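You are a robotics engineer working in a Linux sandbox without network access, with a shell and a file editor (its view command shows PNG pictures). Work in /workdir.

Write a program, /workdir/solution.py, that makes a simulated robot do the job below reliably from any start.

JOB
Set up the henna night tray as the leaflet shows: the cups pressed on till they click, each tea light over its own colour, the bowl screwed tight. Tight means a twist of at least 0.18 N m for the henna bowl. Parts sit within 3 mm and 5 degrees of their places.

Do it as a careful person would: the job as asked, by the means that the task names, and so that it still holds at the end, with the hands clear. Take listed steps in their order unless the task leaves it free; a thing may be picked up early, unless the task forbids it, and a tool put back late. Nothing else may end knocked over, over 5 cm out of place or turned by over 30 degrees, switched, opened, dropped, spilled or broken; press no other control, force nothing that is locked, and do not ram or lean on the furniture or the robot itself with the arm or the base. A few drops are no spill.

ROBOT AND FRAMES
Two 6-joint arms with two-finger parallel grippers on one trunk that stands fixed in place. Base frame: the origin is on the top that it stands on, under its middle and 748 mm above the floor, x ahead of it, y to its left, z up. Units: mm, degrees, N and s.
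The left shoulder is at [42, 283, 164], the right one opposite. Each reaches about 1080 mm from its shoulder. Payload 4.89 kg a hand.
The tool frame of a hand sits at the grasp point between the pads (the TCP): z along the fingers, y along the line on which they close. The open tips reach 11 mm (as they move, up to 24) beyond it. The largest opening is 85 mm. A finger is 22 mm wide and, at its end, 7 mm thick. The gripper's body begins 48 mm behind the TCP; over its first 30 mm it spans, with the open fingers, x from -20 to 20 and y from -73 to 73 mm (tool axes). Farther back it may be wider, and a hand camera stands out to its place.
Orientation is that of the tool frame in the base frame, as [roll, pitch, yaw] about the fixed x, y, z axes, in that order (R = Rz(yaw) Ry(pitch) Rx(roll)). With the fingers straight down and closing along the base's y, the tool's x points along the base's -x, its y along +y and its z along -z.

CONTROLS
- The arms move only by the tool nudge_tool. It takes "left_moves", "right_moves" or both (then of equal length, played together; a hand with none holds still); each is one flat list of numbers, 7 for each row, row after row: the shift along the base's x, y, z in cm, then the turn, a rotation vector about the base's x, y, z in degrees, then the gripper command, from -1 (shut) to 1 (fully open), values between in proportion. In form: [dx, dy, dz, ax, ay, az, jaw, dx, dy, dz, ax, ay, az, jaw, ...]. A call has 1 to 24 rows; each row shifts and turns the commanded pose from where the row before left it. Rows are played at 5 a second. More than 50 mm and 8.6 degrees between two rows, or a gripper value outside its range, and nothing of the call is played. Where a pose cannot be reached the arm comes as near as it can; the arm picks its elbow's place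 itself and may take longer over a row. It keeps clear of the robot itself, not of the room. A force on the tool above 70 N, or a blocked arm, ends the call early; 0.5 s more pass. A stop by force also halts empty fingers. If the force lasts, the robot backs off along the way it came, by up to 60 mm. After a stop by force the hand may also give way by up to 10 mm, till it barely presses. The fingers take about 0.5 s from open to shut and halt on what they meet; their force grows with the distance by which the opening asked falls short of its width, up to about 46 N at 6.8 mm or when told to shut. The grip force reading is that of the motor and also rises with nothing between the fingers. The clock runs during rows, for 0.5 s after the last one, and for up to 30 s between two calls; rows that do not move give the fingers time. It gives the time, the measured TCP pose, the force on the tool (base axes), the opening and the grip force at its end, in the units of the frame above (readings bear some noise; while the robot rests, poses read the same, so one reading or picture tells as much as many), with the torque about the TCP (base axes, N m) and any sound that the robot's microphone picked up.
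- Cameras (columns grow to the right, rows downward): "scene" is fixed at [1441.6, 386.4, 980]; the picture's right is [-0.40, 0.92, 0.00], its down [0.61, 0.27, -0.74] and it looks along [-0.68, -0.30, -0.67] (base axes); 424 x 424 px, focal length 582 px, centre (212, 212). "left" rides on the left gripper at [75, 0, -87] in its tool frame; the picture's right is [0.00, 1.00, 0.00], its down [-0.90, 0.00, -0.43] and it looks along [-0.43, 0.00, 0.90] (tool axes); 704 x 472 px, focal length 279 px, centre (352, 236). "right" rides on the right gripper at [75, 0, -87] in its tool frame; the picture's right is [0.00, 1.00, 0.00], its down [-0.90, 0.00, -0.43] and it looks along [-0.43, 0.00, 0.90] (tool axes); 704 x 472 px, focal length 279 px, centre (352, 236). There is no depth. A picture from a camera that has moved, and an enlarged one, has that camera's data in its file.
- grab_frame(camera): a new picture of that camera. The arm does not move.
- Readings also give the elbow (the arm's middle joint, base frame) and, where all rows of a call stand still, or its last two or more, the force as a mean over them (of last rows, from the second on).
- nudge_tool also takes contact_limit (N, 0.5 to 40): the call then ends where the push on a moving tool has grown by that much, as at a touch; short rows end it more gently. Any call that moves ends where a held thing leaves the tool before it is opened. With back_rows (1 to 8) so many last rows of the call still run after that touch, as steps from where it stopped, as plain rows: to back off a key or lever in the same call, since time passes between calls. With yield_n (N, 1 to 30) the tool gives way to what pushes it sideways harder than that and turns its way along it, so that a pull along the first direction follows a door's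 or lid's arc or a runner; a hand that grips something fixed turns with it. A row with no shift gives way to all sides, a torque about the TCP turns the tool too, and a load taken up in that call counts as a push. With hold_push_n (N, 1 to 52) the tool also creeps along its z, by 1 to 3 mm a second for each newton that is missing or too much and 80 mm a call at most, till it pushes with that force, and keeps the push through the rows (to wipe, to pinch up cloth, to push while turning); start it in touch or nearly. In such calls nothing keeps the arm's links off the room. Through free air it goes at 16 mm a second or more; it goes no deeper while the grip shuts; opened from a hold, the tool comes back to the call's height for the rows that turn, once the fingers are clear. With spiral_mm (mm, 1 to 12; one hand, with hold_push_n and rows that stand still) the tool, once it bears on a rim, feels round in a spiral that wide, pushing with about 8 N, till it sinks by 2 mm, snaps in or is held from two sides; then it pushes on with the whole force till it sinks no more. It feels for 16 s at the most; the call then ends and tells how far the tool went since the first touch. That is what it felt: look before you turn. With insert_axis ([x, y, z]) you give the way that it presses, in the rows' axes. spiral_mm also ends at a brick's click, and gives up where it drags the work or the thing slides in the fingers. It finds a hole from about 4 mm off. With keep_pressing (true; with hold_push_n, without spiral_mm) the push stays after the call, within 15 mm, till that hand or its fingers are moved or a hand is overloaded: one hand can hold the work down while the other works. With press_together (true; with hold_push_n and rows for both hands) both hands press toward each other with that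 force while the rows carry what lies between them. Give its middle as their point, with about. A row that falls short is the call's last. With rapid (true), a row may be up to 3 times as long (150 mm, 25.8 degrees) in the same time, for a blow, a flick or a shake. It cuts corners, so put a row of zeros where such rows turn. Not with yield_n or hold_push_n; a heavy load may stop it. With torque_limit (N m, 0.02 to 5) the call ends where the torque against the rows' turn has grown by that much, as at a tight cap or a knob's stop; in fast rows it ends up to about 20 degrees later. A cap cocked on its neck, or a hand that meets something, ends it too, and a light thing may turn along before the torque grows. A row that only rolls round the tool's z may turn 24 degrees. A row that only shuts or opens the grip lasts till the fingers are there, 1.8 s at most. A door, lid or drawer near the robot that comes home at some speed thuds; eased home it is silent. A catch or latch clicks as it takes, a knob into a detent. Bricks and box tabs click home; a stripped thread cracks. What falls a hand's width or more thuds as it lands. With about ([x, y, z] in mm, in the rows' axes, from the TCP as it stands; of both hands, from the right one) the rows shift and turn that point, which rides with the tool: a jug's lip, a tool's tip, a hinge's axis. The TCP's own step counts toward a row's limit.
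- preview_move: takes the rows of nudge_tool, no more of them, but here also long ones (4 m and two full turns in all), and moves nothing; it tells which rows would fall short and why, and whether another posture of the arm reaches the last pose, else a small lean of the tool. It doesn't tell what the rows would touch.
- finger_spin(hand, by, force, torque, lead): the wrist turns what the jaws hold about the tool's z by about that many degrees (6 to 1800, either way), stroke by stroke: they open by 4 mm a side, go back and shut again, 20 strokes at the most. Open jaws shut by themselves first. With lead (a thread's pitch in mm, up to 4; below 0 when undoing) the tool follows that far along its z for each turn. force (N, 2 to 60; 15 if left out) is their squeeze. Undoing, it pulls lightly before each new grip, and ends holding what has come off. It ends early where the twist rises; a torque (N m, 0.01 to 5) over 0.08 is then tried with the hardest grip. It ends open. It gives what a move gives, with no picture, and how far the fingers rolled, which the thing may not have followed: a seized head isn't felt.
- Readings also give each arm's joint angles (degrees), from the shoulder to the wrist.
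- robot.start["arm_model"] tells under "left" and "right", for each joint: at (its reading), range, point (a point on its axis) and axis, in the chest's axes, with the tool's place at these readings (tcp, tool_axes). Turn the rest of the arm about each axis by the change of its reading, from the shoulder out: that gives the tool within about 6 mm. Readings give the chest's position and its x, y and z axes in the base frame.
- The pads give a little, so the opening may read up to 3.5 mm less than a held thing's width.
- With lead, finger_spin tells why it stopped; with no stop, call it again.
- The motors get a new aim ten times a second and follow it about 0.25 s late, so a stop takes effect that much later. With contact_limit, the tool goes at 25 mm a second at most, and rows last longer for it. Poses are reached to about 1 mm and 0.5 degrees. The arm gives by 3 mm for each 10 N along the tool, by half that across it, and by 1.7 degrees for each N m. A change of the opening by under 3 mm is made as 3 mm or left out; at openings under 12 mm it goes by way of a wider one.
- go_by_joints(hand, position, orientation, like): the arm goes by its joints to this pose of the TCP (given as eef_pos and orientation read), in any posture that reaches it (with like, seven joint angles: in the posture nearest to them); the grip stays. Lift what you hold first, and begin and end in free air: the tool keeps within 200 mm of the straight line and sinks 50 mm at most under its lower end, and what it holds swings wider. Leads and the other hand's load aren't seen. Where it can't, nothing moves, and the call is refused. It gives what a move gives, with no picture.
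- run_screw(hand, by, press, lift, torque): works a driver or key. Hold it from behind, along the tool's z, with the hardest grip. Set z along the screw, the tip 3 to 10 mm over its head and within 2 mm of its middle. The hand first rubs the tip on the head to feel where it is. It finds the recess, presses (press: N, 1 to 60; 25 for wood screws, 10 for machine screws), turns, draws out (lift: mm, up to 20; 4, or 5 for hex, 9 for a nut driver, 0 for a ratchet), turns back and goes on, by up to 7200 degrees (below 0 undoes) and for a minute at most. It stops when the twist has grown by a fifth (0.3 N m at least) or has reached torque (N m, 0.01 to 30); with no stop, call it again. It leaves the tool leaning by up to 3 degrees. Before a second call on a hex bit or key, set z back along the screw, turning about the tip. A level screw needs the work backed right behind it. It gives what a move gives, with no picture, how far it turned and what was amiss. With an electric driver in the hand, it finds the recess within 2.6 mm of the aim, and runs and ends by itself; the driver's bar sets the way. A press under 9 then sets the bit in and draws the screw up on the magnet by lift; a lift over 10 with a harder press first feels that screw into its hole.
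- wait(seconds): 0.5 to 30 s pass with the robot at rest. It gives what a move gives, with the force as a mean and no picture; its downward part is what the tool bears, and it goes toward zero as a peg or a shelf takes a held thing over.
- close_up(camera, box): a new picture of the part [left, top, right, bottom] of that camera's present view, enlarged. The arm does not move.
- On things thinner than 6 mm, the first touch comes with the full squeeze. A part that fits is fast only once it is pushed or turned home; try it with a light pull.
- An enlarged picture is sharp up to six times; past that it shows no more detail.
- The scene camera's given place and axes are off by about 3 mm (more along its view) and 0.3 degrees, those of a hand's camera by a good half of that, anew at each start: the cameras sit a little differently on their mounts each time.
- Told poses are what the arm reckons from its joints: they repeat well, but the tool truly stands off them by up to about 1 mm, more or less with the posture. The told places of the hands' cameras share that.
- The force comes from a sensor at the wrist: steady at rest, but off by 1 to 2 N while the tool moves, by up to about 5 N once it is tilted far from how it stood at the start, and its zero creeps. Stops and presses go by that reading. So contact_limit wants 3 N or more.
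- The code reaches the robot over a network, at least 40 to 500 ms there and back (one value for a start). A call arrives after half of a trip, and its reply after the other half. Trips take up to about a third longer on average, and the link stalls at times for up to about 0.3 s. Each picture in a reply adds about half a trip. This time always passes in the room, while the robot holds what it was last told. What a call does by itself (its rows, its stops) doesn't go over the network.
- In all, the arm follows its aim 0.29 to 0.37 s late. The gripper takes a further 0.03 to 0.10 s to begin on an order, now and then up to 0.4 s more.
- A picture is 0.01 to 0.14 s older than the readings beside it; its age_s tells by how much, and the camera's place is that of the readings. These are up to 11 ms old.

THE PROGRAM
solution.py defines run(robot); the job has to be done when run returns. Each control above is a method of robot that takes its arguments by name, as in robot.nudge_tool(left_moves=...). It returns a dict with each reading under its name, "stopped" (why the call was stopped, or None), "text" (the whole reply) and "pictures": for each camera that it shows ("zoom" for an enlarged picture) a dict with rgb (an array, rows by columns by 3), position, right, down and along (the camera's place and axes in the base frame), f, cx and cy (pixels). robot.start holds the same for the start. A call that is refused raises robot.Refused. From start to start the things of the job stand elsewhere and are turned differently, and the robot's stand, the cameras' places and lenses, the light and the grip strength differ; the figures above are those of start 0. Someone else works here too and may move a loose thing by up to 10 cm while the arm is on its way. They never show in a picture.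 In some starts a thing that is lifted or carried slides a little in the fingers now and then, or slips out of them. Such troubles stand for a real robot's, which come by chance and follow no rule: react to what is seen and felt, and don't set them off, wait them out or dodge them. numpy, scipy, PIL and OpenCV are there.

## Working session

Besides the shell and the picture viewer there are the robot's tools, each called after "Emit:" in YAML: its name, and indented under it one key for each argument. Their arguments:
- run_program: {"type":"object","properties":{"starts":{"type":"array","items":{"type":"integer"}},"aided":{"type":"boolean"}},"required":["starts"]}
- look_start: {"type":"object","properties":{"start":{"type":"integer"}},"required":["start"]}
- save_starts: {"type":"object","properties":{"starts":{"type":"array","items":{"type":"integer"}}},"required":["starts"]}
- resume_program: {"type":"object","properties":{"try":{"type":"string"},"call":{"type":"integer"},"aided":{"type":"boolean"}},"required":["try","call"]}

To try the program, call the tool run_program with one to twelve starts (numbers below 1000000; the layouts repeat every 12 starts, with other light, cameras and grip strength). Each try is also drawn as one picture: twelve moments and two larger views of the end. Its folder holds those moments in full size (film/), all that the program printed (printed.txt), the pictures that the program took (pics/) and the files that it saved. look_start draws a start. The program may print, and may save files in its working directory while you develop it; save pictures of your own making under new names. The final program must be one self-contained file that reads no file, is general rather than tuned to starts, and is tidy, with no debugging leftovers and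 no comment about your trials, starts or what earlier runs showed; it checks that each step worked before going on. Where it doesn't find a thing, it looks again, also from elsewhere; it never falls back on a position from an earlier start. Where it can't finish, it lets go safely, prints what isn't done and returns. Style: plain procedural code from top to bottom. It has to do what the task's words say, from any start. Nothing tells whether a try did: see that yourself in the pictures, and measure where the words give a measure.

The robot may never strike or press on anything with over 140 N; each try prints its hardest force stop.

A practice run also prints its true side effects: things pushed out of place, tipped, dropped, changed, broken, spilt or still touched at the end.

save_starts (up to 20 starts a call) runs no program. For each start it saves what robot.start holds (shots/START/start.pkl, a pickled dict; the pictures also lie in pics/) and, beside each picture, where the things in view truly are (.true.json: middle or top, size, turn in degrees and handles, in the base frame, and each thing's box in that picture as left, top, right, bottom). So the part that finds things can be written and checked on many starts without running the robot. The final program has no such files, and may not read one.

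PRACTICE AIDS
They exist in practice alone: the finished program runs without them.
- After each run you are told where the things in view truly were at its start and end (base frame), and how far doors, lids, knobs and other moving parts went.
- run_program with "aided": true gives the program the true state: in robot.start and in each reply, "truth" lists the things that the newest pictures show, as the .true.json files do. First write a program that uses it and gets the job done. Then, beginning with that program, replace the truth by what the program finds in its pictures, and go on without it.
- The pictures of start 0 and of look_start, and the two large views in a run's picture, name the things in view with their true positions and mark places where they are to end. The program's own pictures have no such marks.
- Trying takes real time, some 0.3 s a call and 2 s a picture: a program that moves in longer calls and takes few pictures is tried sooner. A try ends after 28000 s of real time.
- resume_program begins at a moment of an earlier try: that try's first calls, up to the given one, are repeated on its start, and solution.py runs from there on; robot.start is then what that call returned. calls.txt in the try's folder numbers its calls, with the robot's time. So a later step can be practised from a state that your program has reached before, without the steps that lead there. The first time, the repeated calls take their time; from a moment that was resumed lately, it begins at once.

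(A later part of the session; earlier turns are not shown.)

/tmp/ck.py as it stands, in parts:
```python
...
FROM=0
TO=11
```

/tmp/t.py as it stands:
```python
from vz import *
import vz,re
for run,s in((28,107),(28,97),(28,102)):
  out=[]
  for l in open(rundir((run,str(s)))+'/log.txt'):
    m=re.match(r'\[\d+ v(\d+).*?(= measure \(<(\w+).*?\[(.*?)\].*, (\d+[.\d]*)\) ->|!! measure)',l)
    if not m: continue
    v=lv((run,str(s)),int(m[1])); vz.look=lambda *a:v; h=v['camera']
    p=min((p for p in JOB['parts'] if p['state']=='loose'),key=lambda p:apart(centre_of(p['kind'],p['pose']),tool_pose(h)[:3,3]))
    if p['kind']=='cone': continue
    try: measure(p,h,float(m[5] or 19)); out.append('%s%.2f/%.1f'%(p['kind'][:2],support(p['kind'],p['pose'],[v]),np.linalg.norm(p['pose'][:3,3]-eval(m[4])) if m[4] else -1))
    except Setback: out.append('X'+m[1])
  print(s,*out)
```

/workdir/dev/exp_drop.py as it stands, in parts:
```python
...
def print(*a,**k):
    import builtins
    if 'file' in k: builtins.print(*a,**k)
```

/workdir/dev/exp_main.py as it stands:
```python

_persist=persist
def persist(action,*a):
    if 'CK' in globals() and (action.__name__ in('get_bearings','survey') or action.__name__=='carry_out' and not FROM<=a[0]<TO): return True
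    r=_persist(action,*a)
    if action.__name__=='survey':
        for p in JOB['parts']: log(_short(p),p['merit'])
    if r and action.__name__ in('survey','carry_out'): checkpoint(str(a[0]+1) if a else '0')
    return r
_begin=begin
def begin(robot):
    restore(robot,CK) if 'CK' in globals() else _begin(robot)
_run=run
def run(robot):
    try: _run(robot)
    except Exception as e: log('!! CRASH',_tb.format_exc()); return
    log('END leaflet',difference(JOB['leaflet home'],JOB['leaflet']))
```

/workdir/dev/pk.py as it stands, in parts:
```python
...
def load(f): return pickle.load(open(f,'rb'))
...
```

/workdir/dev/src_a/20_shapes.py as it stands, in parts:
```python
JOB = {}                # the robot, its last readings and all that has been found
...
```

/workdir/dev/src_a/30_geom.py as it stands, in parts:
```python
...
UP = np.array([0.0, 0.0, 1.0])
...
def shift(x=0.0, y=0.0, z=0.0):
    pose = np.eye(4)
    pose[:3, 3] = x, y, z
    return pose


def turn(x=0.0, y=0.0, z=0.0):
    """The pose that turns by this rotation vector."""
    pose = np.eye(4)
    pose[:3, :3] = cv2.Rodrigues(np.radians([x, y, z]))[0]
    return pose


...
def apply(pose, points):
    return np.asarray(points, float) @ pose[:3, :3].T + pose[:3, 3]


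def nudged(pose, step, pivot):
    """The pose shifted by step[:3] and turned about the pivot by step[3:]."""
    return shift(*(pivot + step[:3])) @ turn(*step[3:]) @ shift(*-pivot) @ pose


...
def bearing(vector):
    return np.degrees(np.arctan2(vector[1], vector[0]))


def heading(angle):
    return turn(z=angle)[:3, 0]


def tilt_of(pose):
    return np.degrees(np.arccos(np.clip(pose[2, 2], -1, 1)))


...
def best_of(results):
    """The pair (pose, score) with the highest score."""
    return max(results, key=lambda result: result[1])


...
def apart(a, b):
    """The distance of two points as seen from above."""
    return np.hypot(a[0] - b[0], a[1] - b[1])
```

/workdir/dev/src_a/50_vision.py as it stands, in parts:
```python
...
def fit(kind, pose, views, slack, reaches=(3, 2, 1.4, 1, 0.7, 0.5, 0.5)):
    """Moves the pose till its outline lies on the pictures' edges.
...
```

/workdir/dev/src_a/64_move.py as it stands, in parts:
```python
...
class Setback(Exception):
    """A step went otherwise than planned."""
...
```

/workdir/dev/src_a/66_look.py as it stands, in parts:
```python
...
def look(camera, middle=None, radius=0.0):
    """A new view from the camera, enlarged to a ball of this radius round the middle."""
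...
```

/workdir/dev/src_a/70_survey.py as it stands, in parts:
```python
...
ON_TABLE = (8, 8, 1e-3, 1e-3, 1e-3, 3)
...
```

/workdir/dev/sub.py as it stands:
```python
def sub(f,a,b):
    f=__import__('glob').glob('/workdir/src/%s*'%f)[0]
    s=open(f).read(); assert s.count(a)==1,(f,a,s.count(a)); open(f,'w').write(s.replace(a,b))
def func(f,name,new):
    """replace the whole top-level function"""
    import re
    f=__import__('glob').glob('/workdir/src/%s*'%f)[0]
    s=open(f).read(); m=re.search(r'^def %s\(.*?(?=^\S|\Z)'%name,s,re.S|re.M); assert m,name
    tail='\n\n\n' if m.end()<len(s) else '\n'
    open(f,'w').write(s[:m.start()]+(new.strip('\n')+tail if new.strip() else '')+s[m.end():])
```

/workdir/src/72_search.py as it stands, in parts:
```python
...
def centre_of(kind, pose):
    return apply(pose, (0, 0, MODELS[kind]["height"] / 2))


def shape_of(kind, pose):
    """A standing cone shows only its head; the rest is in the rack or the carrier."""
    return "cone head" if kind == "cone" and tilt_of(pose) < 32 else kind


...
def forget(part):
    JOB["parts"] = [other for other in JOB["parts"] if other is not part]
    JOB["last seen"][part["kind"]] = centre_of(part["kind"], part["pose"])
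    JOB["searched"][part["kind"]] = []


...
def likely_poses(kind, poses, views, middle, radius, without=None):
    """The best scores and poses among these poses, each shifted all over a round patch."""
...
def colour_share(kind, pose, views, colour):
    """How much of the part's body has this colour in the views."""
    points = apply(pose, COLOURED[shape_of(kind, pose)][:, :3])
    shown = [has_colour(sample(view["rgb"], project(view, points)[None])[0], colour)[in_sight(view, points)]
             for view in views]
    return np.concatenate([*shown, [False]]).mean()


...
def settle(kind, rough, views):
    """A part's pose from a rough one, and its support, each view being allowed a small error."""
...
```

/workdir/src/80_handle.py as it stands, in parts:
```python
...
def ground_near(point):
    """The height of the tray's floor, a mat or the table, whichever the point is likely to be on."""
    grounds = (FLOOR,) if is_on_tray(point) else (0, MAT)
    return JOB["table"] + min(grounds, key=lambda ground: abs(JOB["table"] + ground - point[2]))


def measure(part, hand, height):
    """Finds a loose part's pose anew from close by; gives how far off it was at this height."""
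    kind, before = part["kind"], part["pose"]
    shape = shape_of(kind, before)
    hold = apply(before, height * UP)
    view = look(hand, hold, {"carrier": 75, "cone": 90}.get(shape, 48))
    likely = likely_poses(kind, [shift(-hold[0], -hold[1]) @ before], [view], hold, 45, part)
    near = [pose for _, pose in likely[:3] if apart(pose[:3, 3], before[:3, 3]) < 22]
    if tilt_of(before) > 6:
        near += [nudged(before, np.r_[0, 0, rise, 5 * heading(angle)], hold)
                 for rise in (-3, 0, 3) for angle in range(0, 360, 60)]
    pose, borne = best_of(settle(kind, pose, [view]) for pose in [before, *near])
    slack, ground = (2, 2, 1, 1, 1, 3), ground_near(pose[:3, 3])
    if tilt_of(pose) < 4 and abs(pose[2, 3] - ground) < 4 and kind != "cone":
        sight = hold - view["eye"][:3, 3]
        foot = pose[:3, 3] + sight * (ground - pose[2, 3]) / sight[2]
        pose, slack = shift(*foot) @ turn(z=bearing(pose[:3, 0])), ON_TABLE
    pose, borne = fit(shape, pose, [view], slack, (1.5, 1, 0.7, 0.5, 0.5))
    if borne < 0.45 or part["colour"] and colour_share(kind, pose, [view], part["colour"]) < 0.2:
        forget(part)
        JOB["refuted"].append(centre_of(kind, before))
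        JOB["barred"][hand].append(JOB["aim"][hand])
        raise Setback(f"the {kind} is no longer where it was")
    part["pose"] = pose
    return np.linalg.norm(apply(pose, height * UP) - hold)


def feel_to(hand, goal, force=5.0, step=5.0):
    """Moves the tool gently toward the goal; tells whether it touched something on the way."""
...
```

```bash
cd /workdir && cat > /tmp/e5.py <<'E'
from sub import *
func('80','measure','''def measure(part, hand, height):
    """Finds a loose part's pose anew from close by; gives how far off it was at this height."""
    kind, before = part["kind"], part["pose"]
    shape, hold = shape_of(kind, before), apply(before, height * UP)
    view = look(hand, hold, {"carrier": 75, "cone": 90}.get(shape, 48))
    likely = likely_poses(kind, [shift(-hold[0], -hold[1]) @ before], [view], hold, 45, part)
    near = [pose for _, pose in likely[:3] if apart(pose[:3, 3], before[:3, 3]) < 22]
    if tilt_of(before) > 6:
        near += [nudged(before, np.r_[0, 0, rise, 5 * heading(angle)], hold)
                 for rise in (-3, 0, 3) for angle in range(0, 360, 60)]
    pose, _ = best_of(settle(kind, pose, [view]) for pose in [before, *near])
    ground, sight, reaches = ground_near(pose[:3, 3]), hold - view["eye"][:3, 3], (1.5, 1, 0.7, 0.5, 0.5)
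    stands = tilt_of(pose) < 4 and abs(pose[2, 3] - ground) < 4 and kind != "cone"
    if stands:
        feet = pose[:3, 3] + np.outer((1, 0.5), sight * (ground - pose[2, 3]) / sight[2])
        on_ground, halfway = (fit(shape, shift(*foot) @ turn(z=bearing(pose[:3, 0])), [view], ON_TABLE, reaches)
                              for foot in feet)
        pose, borne = halfway if halfway[1] > on_ground[1] + 0.1 else on_ground
    else:
        pose, borne = fit(shape, pose, [view], (2, 2, 1, 1, 1, 3), reaches)
    if borne < 0.45 or part["colour"] and colour_share(kind, pose, [view], part["colour"]) < 0.2:
        forget(part)
        JOB["refuted"].append(centre_of(kind, before))
        JOB["barred"][hand].append(JOB["aim"][hand])
        raise Setback(f"the {kind} is no longer where it was")
    part["pose"] = pose
    return np.linalg.norm(apply(pose, height * UP) - hold)
''')
sub('80','''    stands = tilt_of(pose) < 4 and abs(pose[2, 3] - ground) < 4 and kind != "cone"
    if stands:
''','''    if tilt_of(pose) < 4 and abs(pose[2, 3] - ground) < 4 and kind != "cone":
''')
sub('80','''        on_ground, halfway = (fit(shape, shift(*foot) @ turn(z=bearing(pose[:3, 0])), [view], ON_TABLE, reaches)
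                              for foot in feet)
''','''        upright = turn(z=bearing(pose[:3, 0]))
        on_ground, halfway = (fit(shape, shift(*foot) @ upright, [view], ON_TABLE, reaches) for foot in feet)
''')
E
./py /tmp/e5.py; ./lint; ./py /tmp/t.py | head -1; grep -h "tighten" -B4 runs/028_*/log.txt | grep -o "Mz [-0-9.]*\|tighten.*" | tr '\n' ' ' | sed 's/Mz //g; s/tighten//g'; echo; grep -ch "heard: .*\(snap\|click\)" runs/028_*/log.txt | tr '\n' ' '; grep -oh "heard: [a-z ,]*" runs/028_*/log.txt | sort | uniq -c
```

```text
107 cu0.93/0.1 cu0.94/0.1 cu0.92/0.1 cu0.94/0.1 cu0.96/0.1 cu0.97/0.1 X30 cu0.95/1.1 cu0.90/1.0 cu0.92/-1.0 cu0.90/-1.0 cu1.00/1.2 cu0.99/1.2 cu0.85/0.1 cu0.94/1.0 li0.91/0.1 li0.73/0.1 li0.90/0.1 li0.93/0.1 li0.82/0.1 li0.98/0.6 li0.75/0.6 li0.93/0.9 li0.74/0.8 li0.59/0.6 pi0.88/0.1 pi0.93/0.1 ca0.95/0.1 ca0.95/0.0 bo0.94/0.1 bo0.91/0.1 bo0.87/0.1 bo0.90/0.0 li0.98/0.1 li1.00/0.4
0.01 -0.45 0.76 0.55  (left) -> True   0.07 -0.26 0.48 0.42  (left) -> True   -0.08 0.34 0.35 0.59  (left) -> True   0.41 -0.45 0.57 0.76  (right) -> True   0.23 0.44 0.3 0.33  (right) -> True   0.42 0.36 0.77 0.83  (left) -> True   -0.16 0.4 0.29 0.23  (left) -> True   
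4 4 4 4 4 4 4      28 heard: snap
```

```bash
cd /workdir && for s in 107 96; do awk '/> screw_bowl/,/= screw_bowl/' runs/028_start$s/log.txt | sed -E 's/ [0-9]+s r[0-9]+\]/]/; s/   \. nudge_//; s/, /,/g' | grep -v measure_tray | cut -c1-330; done
```

```text
[307 v83] > screw_bowl (<bowl  set [351.3,-63.2,85.3] t0.0/108 y-31.0>)
[308 v83]  r 2  [351.4,-63.0,169.8] [180.0,0.1,-145.7] F [-0.1,0.0,-0.4] Mz -0.01 w 73.6 0.0 
[309 v83]  r 9 {'contact_limit': 5.0} [351.6,-63.2,129.0] [180.0,0.1,-145.7] F [-0.2,-0.2,0.3] Mz 0.04 w 73.6 0.1 
[310 v83]    . finger r 0 {'by': 1000,'force': 25,'torque': 0.15,'lead': 1.0} [350.8,-63.8,127.6] [179.8,-0.3,114.6] F [0.2,-0.3,-0.1] Mz 0.02 w 68.5 0.1 ['fingers rolled: 1000.0','strokes: 7']
[311 v83]  r 1  [350.8,-63.8,127.6] [179.8,-0.3,114.6] F [-0.1,-0.2,-0.2] Mz 0.03 w 73.6 0.0 
[312 v83]  r 17  [350.8,-64.3,127.3] [-180.0,0.7,-146.1] F [-0.1,0.1,-0.1] Mz 0.04 w 73.6 0.1 
[313 v83]    . finger r 0 {'by': 1000,'force': 25,'torque': 0.15,'lead': 1.0} [349.4,-64.6,126.1] [179.8,0.2,176.7] F [-0.2,-0.2,0.0] Mz 0.03 w 68.8 0.1 ['fingers rolled: 454.0','strokes: 5','stopped: the twist at the wrist rose to the torque asked for']
[314 v83]  r 1  [349.4,-64.7,126.1] [179.8,0.2,176.7] F [-0.1,-0.5,0.5] Mz 0.05 w 73.6 0.1 
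[315 v83]  r 7  [349.5,-64.6,125.9] [179.8,0.2,-146.3] F [-0.2,-0.2,0.6] Mz 0.03 w 73.6 0.0 
[316 v84] SEAT True bowl [-0.04  0.09 -0.47] 0.0 0.9
[317 v84]  r 1  [349.3,-64.7,126.0] [179.6,0.2,-146.4] F [-1.2,2.4,0.2] Mz 0.41 w 54.7 51.0 
[318 v84]  r 2  [349.3,-64.6,125.8] [179.7,0.2,-146.4] F [-1.1,-1.6,5.9] Mz -0.45 w 54.7 50.6 
[319 v84]  r 1  [349.4,-64.6,125.7] [179.8,0.3,-147.0] F [-1.7,-2.1,6.5] Mz 0.57 w 54.7 50.8 
[320 v84]  r 1  [349.4,-64.6,125.7] [179.8,0.3,-148.9] F [-0.9,-1.2,5.5] Mz 0.76 w 54.7 50.5 
[320 v84] = tighten (right) -> True  
[321 v84]  r 1  [349.5,-64.5,125.6] [179.8,0.3,-149.1] F [-0.1,-0.3,0.4] Mz 0.04 w 73.6 0.1 
[322 v84]  r 4  [349.4,-64.6,164.1] [179.8,0.4,-150.1] F [-0.1,-0.4,-0.4] Mz 0.01 w 73.6 0.0 
[322 v84] CHECKPOINT 11 call 322
[322 v84] > seek (lid)
[322 v84] = choose_grasp ((<lid  loose [589.1,-88.1,3.0] t0.0/-172 y-0.0>),[0.0,0.0,114.5] t0.0/0 y0.0) -> (<lid  loose [589.1,-88.1,3.0] t0.0/-172 y-0.0>,right,[-0.0,-0.0,47.5] t180.0/90 y-165.0,None)  
[322 v84] > pick (<lid  loose [589.1,-88.1,3.0] t0.0/-172 y-0.0>,right,[-0.0,-0.0,47.5] t180.0/90 y-165.0)
[323 v84]  r 10  [589.3,-88.5,95.2] [-179.6,0.0,-165.1] F [0.0,0.0,0.4] Mz 0.03 w 33.6 0.1 
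[324 v85] = measure (<lid  loose [589.2,-89.0,4.4] t0.0/179 y0.0>,right,28) -> 1.64 borne 0.99 
[325 v85]  r 9 {'contact_limit': 5.0} [589.1,-89.1,52.0] [-179.6,0.0,-165.1] F [-0.6,0.2,0.3] Mz 0.02 w 33.6 0.1 
[326 v86] = measure (<lid  loose [589.2,-89.2,4.4] t0.0/166 y0.0>,right,28) -> 0.20 borne 0.99 
[327 v86]  r 1  [589.0,-89.2,52.1] [-179.6,0.0,-165.1] F [-0.5,-0.4,1.0] Mz 0.03 w 14.4 51.4 
[328 v86]  r 2  [588.9,-89.3,65.7] [-179.6,0.0,-165.1] F [-0.1,0.0,-0.8] Mz -0.01 w 14.4 50.5 
[328 v86] > line_up (<lid  held [589.2,-89.2,4.4] t0.0/166 y0.0>,[0.0,0.0,114.5] t0.0/0 y0.0)
[329 v86]  r 18  [349.1,-64.7,184.1] [-179.8,-0.1,-152.9] F [-0.4,0.0,0.1] Mz 0.01 w 14.4 50.8 
[330 v87] = measure_grip (<lid  held [589.2,-89.2,4.4] t0.0/166 y0.0>,v87) -> None borne 0.88 [0.6,-0.2,48.0] t179.6/-90 y-165.1
[331 v87]  r 2  [349.4,-63.6,174.6] [-179.8,-0.1,-153.0] F [-0.4,-0.4,-0.1] Mz 0.03 w 14.4 50.8 
[332 v87]  r 2 {'contact_limit': 5} [350.0,-63.9,167.5] [-179.5,0.1,-152.5] F [-0.3,-0.1,0.0] Mz 0.04 w 14.4 50.5 
[333 v87]  r 6 {'contact_limit': 5} [350.4,-63.8,163.2] [-179.6,0.1,-152.6] F [-0.7,-0.1,1.0] Mz 0.04 w 14.4 50.9 ['stopped in row 6 (right hand): TOUCH']
[333 v87] LOWER [ 0.68  0.04 -1.07]
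[333 v87] > let_go (right,set)
[334 v87]  r 1  [350.4,-63.8,163.1] [-179.6,0.1,-152.6] F [-0.4,0.0,0.3] Mz 0.04 w 33.3 0.1 
[335 v87]  r 4  [349.8,-64.1,202.6] [-179.6,0.1,-152.6] F [-0.3,0.2,-0.4] Mz 0.01 w 33.3 0.0 
[336 v88] SEAT True lid [ 0.13 -0.05  0.73] 0.0 0.84
[336 v88] CHECKPOINT 12 call 336
[336 v88] > seek (cone)
[336 v88] = choose_grasp ((<cone green loose [137.0,29.2,5.3] t0.6/-136 y0.0>,<cone green loose [99.7,62.2,5.7] t0.7/-178 y0.0>,<cone green loose [62.1,94.6,5.2] t0.5/175 y0.0>,<cone green loose [25.3,128.6,5.0] t0.8/-166 y0.0>),[52.0,0.0,0.0] t0.0/0 y0.0) -> (<cone green loose [137.0,29.2,5.3] t0.6/-136 y0.0>,right,[-0.0,-0.0,1
[336 v88] > pick (<cone green loose [137.0,29.2,5.3] t0.6/-136 y0.0>,right,[-0.0,-0.0,118.7] t180.0/90 y-60.0)
[337 v88]  r 16  [136.0,28.3,169.2] [-179.5,-0.1,-60.2] F [-0.4,0.3,0.6] Mz 0.04 w 41.3 0.2 
[338 v89] = measure (<cone green loose [136.3,28.0,4.2] t0.2/118 y-0.0>,right,103) -> 1.12 borne 0.96 
[339 v89]  r 10 {'contact_limit': 5.0} [136.1,28.6,122.9] [179.7,-0.2,-60.2] F [-0.4,-0.2,0.6] Mz 0.02 w 41.3 0.1 
[340 v90] = measure (<cone green loose [136.3,27.9,4.2] t0.2/112 y-0.0>,right,103) -> 0.11 borne 0.92 
[341 v90]  r 1  [136.1,28.7,123.2] [179.8,-0.2,-60.2] F [-0.7,0.0,0.3] Mz 0.04 w 22.4 18.8 
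[342 v90]  r 7  [135.8,28.1,195.0] [179.8,-0.2,-60.2] F [-0.7,-0.7,-0.3] Mz 0.01 w 22.4 18.9 
[342 v90] > line_up (<cone green held [136.3,27.9,4.2] t0.2/112 y-0.0>,[52.0,0.0,0.0] t0.0/0 y0.0)
[343 v90]  r 21  [384.9,-102.4,201.8] [179.9,-0.1,-47.4] F [-0.3,-0.1,0.2] Mz 0.02 w 22.4 18.5 
[344 v91] = measure_grip (<cone green held [136.3,27.9,4.2] t0.2/112 y-0.0>,v91) -> None borne 0.81 [-0.2,0.2,119.1] t179.9/4 y-60.2
[345 v91]  r 2  [384.6,-103.3,192.6] [179.9,-0.1,-47.5] F [-0.4,-0.1,0.3] Mz 0.03 w 22.4 18.4 
[346 v91]  r 18 {'contact_limit': 5} [385.0,-102.6,124.0] [179.9,-0.1,-47.5] F [-0.5,-0.5,0.2] Mz 0.04 w 22.4 18.2 
[347 v91]  r 6 {'contact_limit': 5} [385.1,-102.8,120.3] [179.9,-0.1,-47.5] F [-0.2,-0.6,1.1] Mz 0.04 w 22.4 18.5 ['stopped in row 6 (right hand): TOUCH']
[347 v91] LOWER [ 0.32 -0.03 -0.7 ]
[347 v91] > let_go (right,set)
[348 v91]  r 1  [385.1,-102.8,120.3] [179.9,-0.1,-47.5] F [0.1,-0.3,0.6] Mz 0.03 w 41.3 0.1 
[349 v91]  r 4  [384.9,-102.9,160.1] [179.9,-0.1,-47.5] F [-0.4,-0.1,0.0] Mz 0.02 w 41.3 0.0 
[350 v92] SEAT True cone [-0.49 -0.2  -0.96] 0.28 0.73
[350 v92] CHECKPOINT 13 call 350
[350 v92] > seek (cone)
[350 v92] = choose_grasp ((<cone green loose [99.7,62.2,5.7] t0.7/-178 y0.0>,<cone green loose [62.1,94.6,5.2] t0.5/175 y0.0>,<cone green loose [25.3,128.6,5.0] t0.8/-166 y0.0>),[0.0,52.0,0.0] t0.0/0 y90.0) -> (<cone green loose [99.7,62.2,5.7] t0.7/-178 y0.0>,right,[-0.0,-0.0,118.7] t180.0/90 y-45.0,None)  
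[350 v92] > pick (<cone green loose [99.7,62.2,5.7] t0.7/-178 y0.0>,right,[-0.0,-0.0,118.7] t180.0/90 y-45.0)
[351 v92]  r 13  [97.6,62.2,169.1] [-179.4,-0.5,-45.3] F [0.3,0.0,0.6] Mz 0.05 w 41.3 0.1 
[352 v93] = measure (<cone green loose [98.4,61.0,3.9] t0.3/90 y-0.0>,right,103) -> 1.88 borne 0.89 
[353 v93]  r 10 {'contact_limit': 5.0} [97.8,61.0,122.3] [179.9,-0.4,-45.3] F [-0.1,-0.2,0.3] Mz 0.07 w 41.3 0.1 
[354 v94] = measure (<cone green loose [98.8,61.3,3.5] t0.3/124 y-0.0>,right,103) -> 0.48 borne 0.94 
[355 v94]  r 1  [97.7,61.0,122.5] [179.9,-0.3,-45.3] F [-0.2,-0.2,0.3] Mz 0.06 w 22.4 18.8 
[356 v94]  r 7  [97.7,60.8,194.3] [179.9,-0.3,-45.3] F [-0.3,-0.4,-0.7] Mz 0.03 w 22.4 18.7 
[356 v94] > line_up (<cone green held [98.8,61.3,3.5] t0.3/124 y-0.0>,[0.0,52.0,0.0] t0.0/0 y90.0)
[357 v94]  r 24  [274.5,29.9,261.5] [-179.7,0.0,163.5] F [-0.4,-0.1,0.2] Mz 0.02 w 22.4 19.2 
[358 v94]  r 19  [388.7,-30.4,201.4] [179.7,-0.1,57.2] F [-0.4,-0.2,0.3] Mz 0.04 w 22.4 19.2 
[359 v95] = measure_grip (<cone green held [98.8,61.3,3.5] t0.3/124 y-0.0>,v95) -> None borne 0.78 [-0.6,-1.6,118.6] t179.2/71 y-45.3
[360 v95]  r 2  [388.1,-29.4,192.1] [179.2,-0.2,57.2] F [0.3,-0.3,0.3] Mz 0.06 w 22.4 19.0 
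[361 v95]  r 18 {'contact_limit': 5} [388.4,-29.0,123.7] [179.2,-0.2,57.2] F [0.2,-0.4,-0.1] Mz 0.03 w 22.4 18.4 
[362 v95]  r 6 {'contact_limit': 5} [388.8,-28.8,119.4] [179.3,-0.2,57.2] F [-0.2,-0.5,0.7] Mz 0.04 w 22.4 18.6 ['stopped in row 6 (right hand): TOUCH']
[362 v95] LOWER [ 0.4  -0.68 -1.3 ]
[362 v95] > let_go (right,set)
[363 v95]  r 1  [388.8,-28.8,119.3] [179.3,-0.2,57.2] F [-0.3,-0.5,0.4] Mz 0.04 w 41.3 0.0 
[364 v95]  r 4  [387.7,-29.6,160.2] [179.2,-0.3,57.2] F [-0.4,0.2,0.0] Mz 0.02 w 41.3 0.0 
[365 v96] SEAT True cone [ 0.08 -1.23  0.06] 1.87 0.8
[365 v96] CHECKPOINT 14 call 365
[365 v96] > seek (cone)
[365 v96] = choose_grasp ((<cone green loose [62.1,94.6,5.2] t0.5/175 y0.0>,<cone green loose [25.3,128.6,5.0] t0.8/-166 y0.0>),[-52.0,0.0,0.0] t0.0/0 y180.0) -> (<cone green loose [62.1,94.6,5.2] t0.5/175 y0.0>,right,[-0.0,-0.0,118.7] t180.0/90 y150.0,None)  
[365 v96] > pick (<cone green loose [62.1,94.6,5.2] t0.5/175 y0.0>,right,[-0.0,-0.0,118.7] t180.0/90 y150.0)
[366 v96]  r 16  [60.7,94.7,168.6] [179.7,0.4,150.1] F [0.0,-0.3,0.0] Mz 0.04 w 41.3 0.1 
[367 v97] = measure (<cone green loose [60.3,94.6,4.7] t0.4/2 y0.0>,right,103) -> 0.56 borne 0.90 
[368 v97]  r 10 {'contact_limit': 5.0} [60.8,94.3,123.8] [179.9,-0.1,150.0] F [-0.4,-0.3,0.8] Mz 0.04 w 41.3 0.2 
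[369 v98] = measure (<cone green loose [61.6,94.0,4.2] t0.3/75 y0.0>,right,103) -> 0.92 borne 0.95 
[370 v98]  r 1  [60.8,94.5,124.0] [-179.5,-0.4,150.1] F [-0.2,-0.2,0.8] Mz 0.04 w 22.4 18.8 
[371 v98]  r 7  [60.6,93.6,195.9] [-179.5,-0.4,150.1] F [0.0,-0.3,-0.1] Mz 0.01 w 22.4 18.5 
[371 v98] > line_up (<cone green held [61.6,94.0,4.2] t0.3/75 y0.0>,[-52.0,0.0,0.0] t0.0/0 y180.0)
[372 v98]  r 15  [313.8,-26.2,202.8] [179.6,0.0,132.1] F [-0.4,0.1,0.4] Mz 0.04 w 22.4 19.4 
[373 v99] = measure_grip (<cone green held [61.6,94.0,4.2] t0.3/75 y0.0>,v99) -> None borne 0.79 [-1.8,0.3,119.9] t179.2/-22 y150.0
[374 v99]  r 3  [313.9,-26.5,193.0] [-180.0,-0.5,132.3] F [-0.3,0.0,0.0] Mz 0.05 w 22.4 18.9 
[375 v99]  r 18 {'contact_limit': 5} [313.9,-26.2,124.6] [-179.7,-0.9,132.3] F [-0.4,-0.4,0.3] Mz 0.04 w 22.4 18.5 
[376 v99]  r 6 {'contact_limit': 5} [314.2,-26.1,120.8] [-179.7,-0.9,132.3] F [-0.3,-0.3,0.9] Mz 0.05 w 22.4 18.4 ['stopped in row 6 (right hand): TOUCH']
[376 v99] LOWER [-0.21 -0.12 -0.87]
[376 v99] > let_go (right,set)
[377 v99]  r 1  [314.2,-26.1,120.8] [-179.7,-0.9,132.3] F [-0.6,-0.3,0.6] Mz 0.06 w 41.3 0.1 
[378 v99]  r 4  [314.0,-26.4,160.9] [-179.7,-0.9,132.3] F [-0.3,-0.3,-0.1] Mz 0.0 w 41.3 0.0 
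[379 v100] SEAT True cone [-1.21 -0.63  2.66] 1.11 0.71
[379 v100] CHECKPOINT 15 call 379
[379 v100] > seek (cone)
[379 v100] = choose_grasp ((<cone green loose [25.3,128.6,5.0] t0.8/-166 y0.0>),[-0.0,-52.0,0.0] t0.0/0 y-90.0) -> (<cone green loose [25.3,128.6,5.0] t0.8/-166 y0.0>,right,[-0.0,-0.0,118.7] t180.0/90 y-165.0,None)  
[379 v100] > pick (<cone green loose [25.3,128.6,5.0] t0.8/-166 y0.0>,right,[-0.0,-0.0,118.7] t180.0/90 y-165.0)
[380 v100]  r 14  [23.9,128.2,169.0] [-179.8,0.8,-164.9] F [-0.4,0.2,-0.1] Mz 0.02 w 41.3 0.0 
[381 v101] = measure (<cone green loose [24.5,127.7,4.5] t0.2/179 y0.0>,right,103) -> 0.76 borne 0.91 
[382 v101]  r 10 {'contact_limit': 5.0} [23.7,127.8,122.7] [-180.0,0.3,-164.9] F [-0.1,-0.1,0.7] Mz 0.04 w 41.3 0.1 
[383 v102] = measure (<cone green loose [24.4,128.0,4.2] t0.0/-10 y0.0>,right,103) -> 0.47 borne 0.93 
[384 v102]  r 1  [23.7,127.8,123.1] [-180.0,0.3,-164.9] F [-0.4,-0.2,0.8] Mz 0.04 w 22.4 18.7 
[385 v102]  r 7  [23.5,127.9,194.7] [-180.0,0.3,-164.9] F [-0.1,-0.4,-0.3] Mz 0.03 w 22.4 18.6 
[385 v102] > line_up (<cone green held [24.4,128.0,4.2] t0.0/-10 y0.0>,[-0.0,-52.0,0.0] t0.0/0 y-90.0)
[386 v102]  r 18  [310.1,-100.9,201.3] [179.8,0.5,-137.5] F [-0.1,0.0,0.6] Mz 0.03 w 22.4 19.3 
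[387 v103] = measure_grip (<cone green held [24.4,128.0,4.2] t0.0/-10 y0.0>,v103) -> None borne 0.67 [-3.6,-0.3,114.7] t176.6/-2 y-164.9
[388 v103]  r 3  [313.2,-97.9,187.8] [-179.9,-3.2,-137.5] F [-0.2,-0.5,-0.1] Mz 0.05 w 22.4 18.6 
[389 v103]  r 18 {'contact_limit': 5} [313.2,-97.8,119.9] [-179.9,-3.1,-137.5] F [0.1,-0.5,3.4] Mz 0.03 w 22.4 18.5 
[390 v103]  r 6 {'contact_limit': 5} [313.4,-97.7,119.9] [-179.9,-3.1,-137.5] F [0.0,-0.5,0.7] Mz 0.04 w 22.4 19.4 ['stopped in row 4 (right hand): TOUCH']
[391 v103]  r 6 {'contact_limit': 9} [313.5,-97.5,119.9] [-179.9,-3.4,-137.4] F [0.2,-0.2,1.1] Mz 0.05 w 22.4 18.4 ['stopped in row 5 (right hand): TOUCH']
[392 v103]  r 3 {'hold_push_n': 8,'spiral_mm': 1.5,'insert_axis': [0,0,-1]} [312.7,-96.5,117.7] [-179.7,-3.6,-136.9] F [1.0,-1.7,8.0] Mz 0.03 w 22.4 17.4 ['the right tool went since the first touch: [-0.6,0.7,-2.1]']
[393 v103]  r 3  [312.0,-96.8,117.8] [-179.7,-3.6,-137.4] F [-0.3,-0.5,0.6] Mz 0.03 w 22.4 18.2 
[394 v103]  r 5 {'contact_limit': 5} [312.3,-96.6,117.8] [-179.7,-3.5,-137.3] F [0.1,-0.3,0.2] Mz 0.05 w 22.4 17.5 ['stopped in row 3 (right hand): TOUCH']
[394 v103] LOWER [-0.72  0.84  1.07]
[394 v103] > let_go (right,set)
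[395 v103]  r 1  [312.3,-96.6,117.8] [-179.7,-3.5,-137.3] F [-0.4,-0.6,0.2] Mz 0.04 w 40.6 0.1 
[396 v103]  r 4  [311.6,-96.5,158.0] [-179.7,-3.5,-137.3] F [-0.2,-0.2,0.1] Mz 0.02 w 40.6 0.1 
[397 v104] SEAT True cone [-0.61 -0.33  1.84] 2.34 0.77
[397 v104] CHECKPOINT 16 call 397
[397 v104] > put_leaflet_back ()
[398 v104]  r 16  [168.5,-242.1,708.4] [179.8,0.0,-161.2] F [-0.1,-0.2,0.2] Mz 0.02 w 40.6 0.0 
[398 v104] END leaflet [0. 0. 0. 0. 0. 0.]
[239 v67] > screw_bowl (<bowl  set [358.6,48.1,81.4] t0.0/-179 y17.4>)
[240 v67]  r 4  [358.5,48.0,165.8] [180.0,-0.2,-136.3] F [0.6,0.2,-0.8] Mz 0.01 w 73.0 0.1 
[241 v67]  r 9 {'contact_limit': 5.0} [358.6,48.2,125.5] [180.0,-0.2,-136.2] F [0.6,0.0,0.0] Mz 0.03 w 73.0 0.1 
[242 v67]    . finger r 0 {'by': 1000,'force': 25,'torque': 0.15,'lead': 1.0} [357.7,47.1,123.2] [-179.9,-0.1,123.0] F [0.5,0.1,0.0] Mz 0.04 w 68.8 0.0 ['fingers rolled: 1000.0','strokes: 7']
[243 v67]  r 1  [357.7,47.0,123.2] [-179.8,-0.1,123.0] F [0.2,0.1,-0.3] Mz 0.04 w 73.0 0.2 
[244 v67]  r 17  [357.4,47.1,123.4] [180.0,-0.1,-136.5] F [1.0,-0.2,-0.3] Mz 0.05 w 73.0 0.1 
[245 v67]    . finger r 0 {'by': 1000,'force': 25,'torque': 0.15,'lead': 1.0} [357.1,46.5,122.4] [-179.9,0.3,-171.4] F [0.3,-0.2,-0.4] Mz -0.01 w 67.5 0.0 ['fingers rolled: 454.0','strokes: 5','stopped: the twist at the wrist rose to the torque asked for']
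[246 v67]  r 1  [357.1,46.5,122.4] [-179.9,0.3,-171.4] F [0.3,0.0,-0.6] Mz -0.01 w 73.6 0.2 
[247 v67]  r 6  [357.1,46.6,122.2] [180.0,0.3,-136.5] F [0.4,0.0,0.2] Mz 0.03 w 73.6 0.0 
[248 v68] SEAT True bowl [ 0.22  0.16 -0.5 ] 0.0 0.85
[249 v68]  r 1  [356.9,46.3,122.5] [180.0,0.2,-136.6] F [1.7,-0.2,-0.4] Mz -0.07 w 54.7 36.2 
[250 v68]  r 2  [356.9,46.3,122.4] [-180.0,0.3,-136.7] F [-1.4,-0.8,5.3] Mz 0.23 w 54.7 36.1 
[251 v68]  r 1  [357.1,46.6,122.3] [-179.9,0.4,-137.8] F [0.1,-0.8,4.7] Mz 0.44 w 54.4 37.2 
[252 v68]  r 1  [357.3,46.7,122.3] [-179.9,0.4,-139.8] F [0.0,-0.9,4.4] Mz 0.3 w 54.4 36.0 
[253 v68]  r 1  [357.6,46.9,122.2] [-179.8,0.5,-141.9] F [0.2,-0.6,4.3] Mz 0.33 w 54.4 35.2 
[253 v68] = tighten (right) -> True  
[254 v68]  r 1  [357.6,46.9,122.1] [-179.8,0.5,-141.9] F [0.1,-0.4,0.1] Mz 0.04 w 73.3 0.0 
[255 v68]  r 4  [356.8,46.9,159.4] [-179.8,0.5,-142.4] F [0.9,-0.5,-0.7] Mz 0.02 w 73.3 0.1 
[255 v68] CHECKPOINT 11 call 255
[255 v68] > seek (lid)
[255 v68] = choose_grasp ((<lid  loose [350.2,-217.1,1.6] t0.1/101 y-0.0>),[0.0,0.0,114.5] t0.0/0 y0.0) -> (<lid  loose [350.2,-217.1,1.6] t0.1/101 y-0.0>,left,[-0.0,-0.0,47.5] t180.0/90 y120.0,None)  
[255 v68] > pick (<lid  loose [350.2,-217.1,1.6] t0.1/101 y-0.0>,left,[-0.0,-0.0,47.5] t180.0/90 y120.0)
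[256 v68]  r 21  [-95.6,-281.9,709.9] [179.9,-0.3,-81.7] F [0.8,-0.1,0.2] Mz 0.02 w 73.3 0.0 
[257 v68]  l 21  [350.6,-216.2,93.6] [179.6,0.2,119.8] F [-0.7,-0.1,0.7] Mz 0.0 w 32.6 0.1 
[258 v69] = measure (<lid  loose [350.1,-216.9,0.9] t0.0/133 y0.1>,left,28) -> 0.67 borne 1.00 
[259 v69]  l 10 {'contact_limit': 5.0} [350.9,-217.1,48.9] [-179.9,0.0,119.8] F [-0.2,0.1,1.0] Mz 0.0 w 32.6 0.1 
[260 v70] = measure (<lid  loose [350.2,-217.1,0.9] t0.0/-150 y0.1>,left,28) -> 0.23 borne 0.94 
[261 v70]  l 1  [350.9,-217.2,49.0] [-179.9,0.1,119.8] F [-0.3,0.1,1.0] Mz 0.0 w 14.7 36.8 
[262 v70]  l 2  [350.6,-216.1,62.4] [-179.9,0.0,119.8] F [-0.4,0.1,0.3] Mz 0.0 w 14.7 37.1 
[262 v70] > line_up (<lid  held [350.2,-217.1,0.9] t0.0/-150 y0.1>,[0.0,0.0,114.5] t0.0/0 y0.0)
[263 v70]  l 19  [357.6,46.9,180.3] [-179.9,0.2,137.2] F [-0.3,0.0,0.1] Mz 0.01 w 14.7 36.7 
[264 v71] = measure_grip (<lid  held [350.2,-217.1,0.9] t0.0/-150 y0.1>,v71) -> None borne 0.93 [1.1,0.1,47.5] t179.9/-90 y119.7
[265 v71]  l 3  [358.9,46.5,170.2] [-179.9,0.2,137.2] F [-0.4,-0.1,0.4] Mz 0.01 w 14.7 36.7 
[266 v71]  l 2 {'contact_limit': 5} [359.0,46.6,163.4] [-179.9,0.2,137.2] F [-0.3,-0.2,0.5] Mz 0.02 w 14.7 36.6 
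[267 v71]  l 6 {'contact_limit': 5} [358.8,46.6,159.0] [180.0,0.2,137.2] F [-0.2,-0.3,1.5] Mz 0.01 w 14.7 36.9 ['stopped in row 6 (left hand): TOUCH']
[267 v71] LOWER [ 0.47  0.4  -1.35]
[267 v71] > let_go (left,set)
[268 v71]  l 1  [358.8,46.6,158.9] [179.7,-0.2,137.2] F [-0.4,0.1,0.8] Mz 0.0 w 33.6 0.0 
[269 v71]  l 4  [358.8,46.1,199.0] [179.7,-0.2,137.2] F [-0.4,0.1,0.3] Mz -0.02 w 33.6 0.0 
[270 v72] SEAT True lid [0.12 0.81 0.72] 0.0 0.82
[270 v72] CHECKPOINT 12 call 270
[270 v72] > seek (cone)
[270 v72] = choose_grasp ((<cone green loose [473.6,233.8,1.5] t1.0/-40 y0.0>,<cone green loose [509.5,270.2,2.1] t0.6/-97 y-0.0>,<cone green loose [543.3,305.0,2.1] t0.4/8 y0.0>,<cone green loose [578.5,340.2,1.8] t0.7/119 y0.0>),[52.0,0.0,0.0] t0.0/0 y0.0) -> (<cone green loose [473.6,233.8,1.5] t1.0/-40 y0.0>,left,[-0.0,-0.0,
[270 v72] > pick (<cone green loose [473.6,233.8,1.5] t1.0/-40 y0.0>,left,[-0.0,-0.0,118.7] t180.0/90 y-150.0)
[271 v72]  l 13  [475.3,232.3,164.9] [179.0,-0.5,-149.9] F [-0.5,0.1,0.9] Mz 0.01 w 41.6 0.1 
[272 v73] = measure (<cone green loose [474.0,231.8,0.5] t0.7/33 y0.0>,left,103) -> 0.95 borne 0.91 
[273 v73]  l 10 {'contact_limit': 5.0} [475.4,232.4,119.8] [179.9,-0.9,-149.9] F [-0.2,0.0,0.5] Mz 0.01 w 41.6 0.0 
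[274 v74] = measure (<cone green loose [475.0,232.4,0.7] t0.1/13 y0.0>,left,103) -> 0.30 borne 0.91 
[275 v74]  l 1  [475.4,232.4,119.9] [179.9,-0.9,-149.9] F [-0.7,0.1,3.5] Mz 0.01 w 22.1 16.7 
[276 v74]  l 7  [474.9,232.6,191.4] [179.9,-0.9,-149.9] F [-0.4,0.0,0.3] Mz -0.01 w 22.1 17.3 
[276 v74] > line_up (<cone green held [475.0,232.4,0.7] t0.1/13 y0.0>,[52.0,0.0,0.0] t0.0/0 y0.0)
[277 v74]  l 24  [392.9,83.8,213.1] [-179.9,-0.8,47.7] F [-0.5,0.1,0.3] Mz 0.0 w 22.1 16.8 
[278 v74]  l 3  [393.0,83.7,198.9] [-179.9,-0.8,47.3] F [-0.2,0.1,0.5] Mz 0.01 w 22.1 17.6 
[279 v75] = measure_grip (<cone green held [475.0,232.4,0.7] t0.1/13 y0.0>,v75) -> None borne 0.81 [-1.3,-0.4,121.8] t179.4/11 y-149.9
[280 v75]  l 2  [393.0,84.8,190.8] [179.8,-0.5,47.3] F [-0.4,-0.1,1.0] Mz 0.01 w 22.1 16.6 
[281 v75]  l 17 {'contact_limit': 5} [393.3,84.9,123.5] [179.7,-0.4,47.3] F [-0.7,-0.1,0.7] Mz 0.0 w 22.1 17.2 
[282 v75]  l 6 {'contact_limit': 5} [393.6,84.7,119.5] [179.8,-0.4,47.3] F [-0.4,-0.2,1.3] Mz 0.0 w 22.1 17.2 ['stopped in row 6 (left hand): TOUCH']
[282 v75] LOWER [-0.36  1.16 -0.93]
[282 v75] > let_go (left,set)
[283 v75]  l 1  [393.6,84.7,119.5] [179.7,-0.4,47.3] F [-0.4,-0.3,0.9] Mz 0.0 w 41.3 0.0 
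[284 v75]  l 4  [392.9,85.1,159.8] [179.7,-0.4,47.3] F [-0.1,-0.2,0.5] Mz -0.01 w 41.3 0.0 
[285 v76] SEAT True cone [-0.66  0.99 -0.08] 2.19 0.75
[285 v76] CHECKPOINT 13 call 285
[285 v76] > seek (cone)
[285 v76] = choose_grasp ((<cone green loose [509.5,270.2,2.1] t0.6/-97 y-0.0>,<cone green loose [543.3,305.0,2.1] t0.4/8 y0.0>,<cone green loose [578.5,340.2,1.8] t0.7/119 y0.0>),[0.0,52.0,0.0] t0.0/0 y90.0) -> (<cone green loose [509.5,270.2,2.1] t0.6/-97 y-0.0>,left,[0.0,-0.0,118.7] t180.0/90 y90.0,None)  
[285 v76] > pick (<cone green loose [509.5,270.2,2.1] t0.6/-97 y-0.0>,left,[0.0,-0.0,118.7] t180.0/90 y90.0)
[286 v76]  l 11  [508.9,269.7,165.4] [-179.8,-0.5,90.1] F [-0.6,-0.3,0.6] Mz 0.0 w 41.3 0.0 
[287 v77] = measure (<cone green loose [508.9,269.1,0.9] t0.1/-78 y0.0>,left,103) -> 1.24 borne 0.92 
[288 v77]  l 10 {'contact_limit': 5.0} [509.2,269.5,119.8] [-179.9,0.0,90.1] F [-0.5,0.1,1.0] Mz 0.01 w 41.3 0.0 
[289 v78] = measure (<cone green loose [508.9,268.9,0.7] t0.1/-85 y0.0>,left,103) -> 0.40 borne 0.90 
[290 v78]  l 1  [509.1,269.4,119.9] [-179.9,0.0,90.1] F [-0.4,0.2,1.0] Mz -0.01 w 22.1 17.5 
[291 v78]  l 7  [509.0,269.6,191.9] [-179.9,0.0,90.1] F [-0.2,-0.2,0.3] Mz -0.01 w 22.1 18.0 
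[291 v78] > line_up (<cone green held [508.9,268.9,0.7] t0.1/-85 y0.0>,[0.0,52.0,0.0] t0.0/0 y90.0)
[292 v78]  l 14  [319.0,82.9,198.5] [-179.6,0.0,137.4] F [-0.5,0.0,0.8] Mz 0.01 w 22.1 17.4 
[293 v79] = measure_grip (<cone green held [508.9,268.9,0.7] t0.1/-85 y0.0>,v79) -> None borne 0.81 [-0.9,0.0,118.8] t180.0/135 y90.1
[294 v79]  l 2  [319.1,82.5,188.5] [179.8,-0.1,137.7] F [-0.5,0.0,0.5] Mz 0.01 w 22.1 17.8 
[295 v79]  l 17 {'contact_limit': 5} [319.4,82.3,121.1] [179.9,-0.1,137.7] F [-0.1,0.2,0.3] Mz 0.01 w 22.1 17.8 
[296 v79]  l 6 {'contact_limit': 5} [319.5,82.2,116.9] [179.9,-0.1,137.7] F [-0.2,0.1,1.3] Mz 0.0 w 22.1 17.1 ['stopped in row 6 (left hand): TOUCH']
[296 v79] LOWER [ 0.65 -0.48 -0.7 ]
[296 v79] > let_go (left,set)
[297 v79]  l 1  [319.5,82.2,116.8] [179.9,-0.1,137.7] F [-0.3,0.0,0.8] Mz 0.0 w 40.6 0.1 
[298 v79]  l 4  [319.2,82.5,156.2] [179.9,-0.1,137.7] F [-0.5,-0.1,0.5] Mz -0.02 w 40.6 0.1 
[299 v80] SEAT True cone [ 0.94 -1.09 -0.13] 0.86 0.73
[299 v80] CHECKPOINT 14 call 299
[299 v80] > seek (cone)
[299 v80] = choose_grasp ((<cone green loose [543.3,305.0,2.1] t0.4/8 y0.0>,<cone green loose [578.5,340.2,1.8] t0.7/119 y0.0>),[-52.0,0.0,0.0] t0.0/0 y180.0) -> (<cone green loose [543.3,305.0,2.1] t0.4/8 y0.0>,left,[0.0,-0.0,118.7] t180.0/90 y180.0,None)  
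[299 v80] > pick (<cone green loose [543.3,305.0,2.1] t0.4/8 y0.0>,left,[0.0,-0.0,118.7] t180.0/90 y180.0)
[300 v80]  l 11  [543.0,305.3,165.6] [180.0,-0.3,179.8] F [-0.4,0.1,0.7] Mz 0.0 w 40.6 0.1 
[301 v81] = measure (<cone green loose [543.5,305.9,0.7] t0.1/-132 y0.0>,left,103) -> 1.67 borne 0.94 
[302 v81]  l 10 {'contact_limit': 5.0} [543.2,306.1,120.3] [179.9,0.2,179.8] F [-0.4,0.1,1.1] Mz -0.01 w 40.6 0.1 
[303 v82] = measure (<cone green loose [543.2,305.9,1.1] t0.1/-105 y0.0>,left,103) -> 0.41 borne 0.94 
[304 v82]  l 1  [543.2,306.1,120.5] [179.9,0.2,179.8] F [-0.3,0.3,0.9] Mz 0.0 w 22.1 17.5 
[305 v82]  l 7  [543.2,305.9,192.9] [179.9,0.2,179.8] F [-0.3,-0.1,0.5] Mz -0.01 w 22.1 17.5 
[305 v82] > line_up (<cone green held [543.2,305.9,1.1] t0.1/-105 y0.0>,[-52.0,0.0,0.0] t0.0/0 y180.0)
[306 v82]  l 24  [322.2,9.1,198.7] [-179.8,-0.1,-132.8] F [-0.7,0.0,0.3] Mz 0.01 w 22.1 17.7 
[307 v83] = measure_grip (<cone green held [543.2,305.9,1.1] t0.1/-105 y0.0>,v83) -> None borne 0.77 [0.4,-0.2,119.0] t179.8/78 y179.8
[308 v83]  l 3  [323.0,8.5,188.4] [-179.9,-0.1,-132.8] F [-0.6,0.3,0.6] Mz 0.0 w 22.1 17.8 
[309 v83]  l 17 {'contact_limit': 5} [323.1,8.3,120.6] [-179.9,-0.1,-132.8] F [-0.5,-0.2,0.2] Mz 0.0 w 22.1 17.7 
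[310 v83]  l 6 {'contact_limit': 5} [323.3,8.1,117.3] [-179.9,-0.1,-132.8] F [-0.7,0.1,1.3] Mz 0.01 w 22.1 17.1 ['stopped in row 6 (left hand): TOUCH']
[310 v83] LOWER [-0.12 -0.79 -0.45]
[310 v83] > let_go (left,set)
[311 v83]  l 1  [323.3,8.1,117.2] [-179.9,-0.1,-132.8] F [-0.7,-0.1,1.0] Mz 0.01 w 41.3 0.0 
[312 v83]  l 4  [323.1,8.3,157.7] [-179.9,-0.1,-132.8] F [-0.3,-0.1,0.7] Mz -0.01 w 41.3 0.0 
[313 v84] SEAT True cone [-0.37 -1.06 -0.4 ] 2.53 0.86
[313 v84] CHECKPOINT 15 call 313
[313 v84] > seek (cone)
[313 v84] = choose_grasp ((<cone green loose [578.5,340.2,1.8] t0.7/119 y0.0>),[-0.0,-52.0,0.0] t0.0/0 y-90.0) -> (<cone green loose [578.5,340.2,1.8] t0.7/119 y0.0>,right,[21.4,-0.0,116.5] t168.0/180 y-119.5,None)  
[313 v84] > pick (<cone green loose [578.5,340.2,1.8] t0.7/119 y0.0>,right,[21.4,-0.0,116.5] t168.0/180 y-119.5)
[314 v84]  l 17  [159.4,236.2,708.5] [179.8,0.1,158.7] F [-0.3,-0.6,0.7] Mz -0.01 w 40.6 0.0 
[315 v84]  r 24  [562.9,319.2,260.2] [-179.5,11.2,-120.0] F [0.4,0.1,-0.4] Mz 0.05 w 41.3 0.1 
[316 v84]  r 4  [575.9,338.7,165.8] [-179.5,11.3,-120.0] F [0.6,-0.1,0.0] Mz 0.08 w 41.3 0.0 
[317 v85] = measure (<cone green loose [576.5,342.3,-0.4] t0.2/61 y-0.0>,right,103) -> 2.88 borne 0.89 
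[318 v85]  r 10 {'contact_limit': 5.0} [575.6,340.2,119.1] [-179.9,11.6,-120.1] F [0.1,0.4,-0.3] Mz 0.06 w 41.3 0.2 
[319 v86] = measure (<cone green loose [576.2,342.2,-0.2] t0.3/40 y-0.0>,right,103) -> 0.25 borne 0.92 
[320 v86]  r 1  [575.7,340.0,119.6] [179.9,12.0,-120.1] F [0.1,0.1,0.1] Mz 0.04 w 22.1 17.5 
[321 v86]  r 7  [575.0,339.9,191.2] [179.8,12.0,-120.1] F [0.3,0.1,-1.0] Mz 0.04 w 22.1 16.8 
[321 v86] > line_up (<cone green held [576.2,342.2,-0.2] t0.3/40 y-0.0>,[-0.0,-52.0,0.0] t0.0/0 y-90.0)
[322 v86]  r 20  [398.8,9.7,199.3] [-179.7,11.9,-42.7] F [0.2,0.0,0.1] Mz 0.03 w 22.1 16.9 
[323 v87] = measure_grip (<cone green held [576.2,342.2,-0.2] t0.3/40 y-0.0>,v87) -> None borne 0.77 [22.0,0.7,116.7] t168.4/-178 y-119.5
[324 v87]  r 3  [396.0,10.6,188.6] [-179.7,11.3,-42.6] F [0.1,-0.3,-0.1] Mz 0.05 w 22.1 17.0 
[325 v87]  r 18 {'contact_limit': 5} [396.4,10.2,120.4] [-179.7,11.4,-42.6] F [0.3,-0.3,0.0] Mz 0.04 w 22.1 17.4 
[326 v87]  r 6 {'contact_limit': 5} [396.6,10.4,116.7] [-179.7,11.4,-42.6] F [0.2,-0.5,0.8] Mz 0.04 w 22.1 16.6 ['stopped in row 6 (right hand): TOUCH']
[326 v87] LOWER [ 0.01 -0.55 -0.39]
[326 v87] > let_go (right,set)
[327 v87]  r 1  [396.6,10.4,116.7] [-179.7,11.4,-42.6] F [0.2,-0.3,0.3] Mz 0.04 w 41.3 0.1 
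[328 v87]  r 4  [395.5,10.0,157.0] [-179.7,11.4,-42.6] F [0.6,-0.4,0.0] Mz 0.0 w 41.3 0.1 
[329 v88] SEAT True cone [ 0.01 -0.9  -1.31] 2.43 0.77
[329 v88] CHECKPOINT 16 call 329
[329 v88] > put_leaflet_back ()
[330 v88]  r 22  [-93.5,-279.2,709.4] [-180.0,0.2,-82.6] F [0.7,-0.3,-0.7] Mz 0.0 w 41.3 0.1 
[330 v88] END leaflet [0. 0. 0. 0. 0. 0.]
```

```bash
cd /workdir && cat rs; cat > rv <<'E'
#!/bin/bash
# rv RUN START VIEW FROM TO : build that resumes at a saved view
cd /workdir; python3 - "$@" <<'P'
import sys,pickle,glob
run,s,v,a,b=map(int,sys.argv[1:6])
d=glob.glob('runs/%03d_start%d'%(run,s))[0]; V=pickle.load(open(d+'/v%03d.pk'%v,'rb')); J=V['job']; J['searched']={}; J['refuted']=[]
open('/tmp/ck.py','w').write('\nCK=%r\nFROM,TO=%d,%d\n'%(pickle.dumps((J,V['call'],v)),a,b))
print(d,'call',V['call'],'set',sorted(p['step'] for p in J['parts'] if p['state']=='set'))
P
./mk dev/hooks.py /tmp/ck.py dev/exp_main.py
E
chmod +x rv; ./rv 26 0 91 12 13
```

```text
#!/bin/bash
# rs RUN START CKNAME FROM TO [extra files]  -> builds a resuming solution
cd /workdir; d=$(ls -d runs/$(printf %03d $1)_start$2*); python3 - <<P
import pickle
b=open('$d/ck_$3.pk','rb').read(); open('/tmp/ck.py','w').write('CK=%r\nFROM=$4\nTO=$5\n'%b); print('$d call',pickle.loads(b)[1])
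P
shift 5; ./mk dev/hooks.py dev/exp_main.py /tmp/ck.py "$@"
runs/026_start0 call 330 set [0, 1, 2, 3, 4, 5, 6, 7, 8, 9, 10, 11]
2168 solution.py
```

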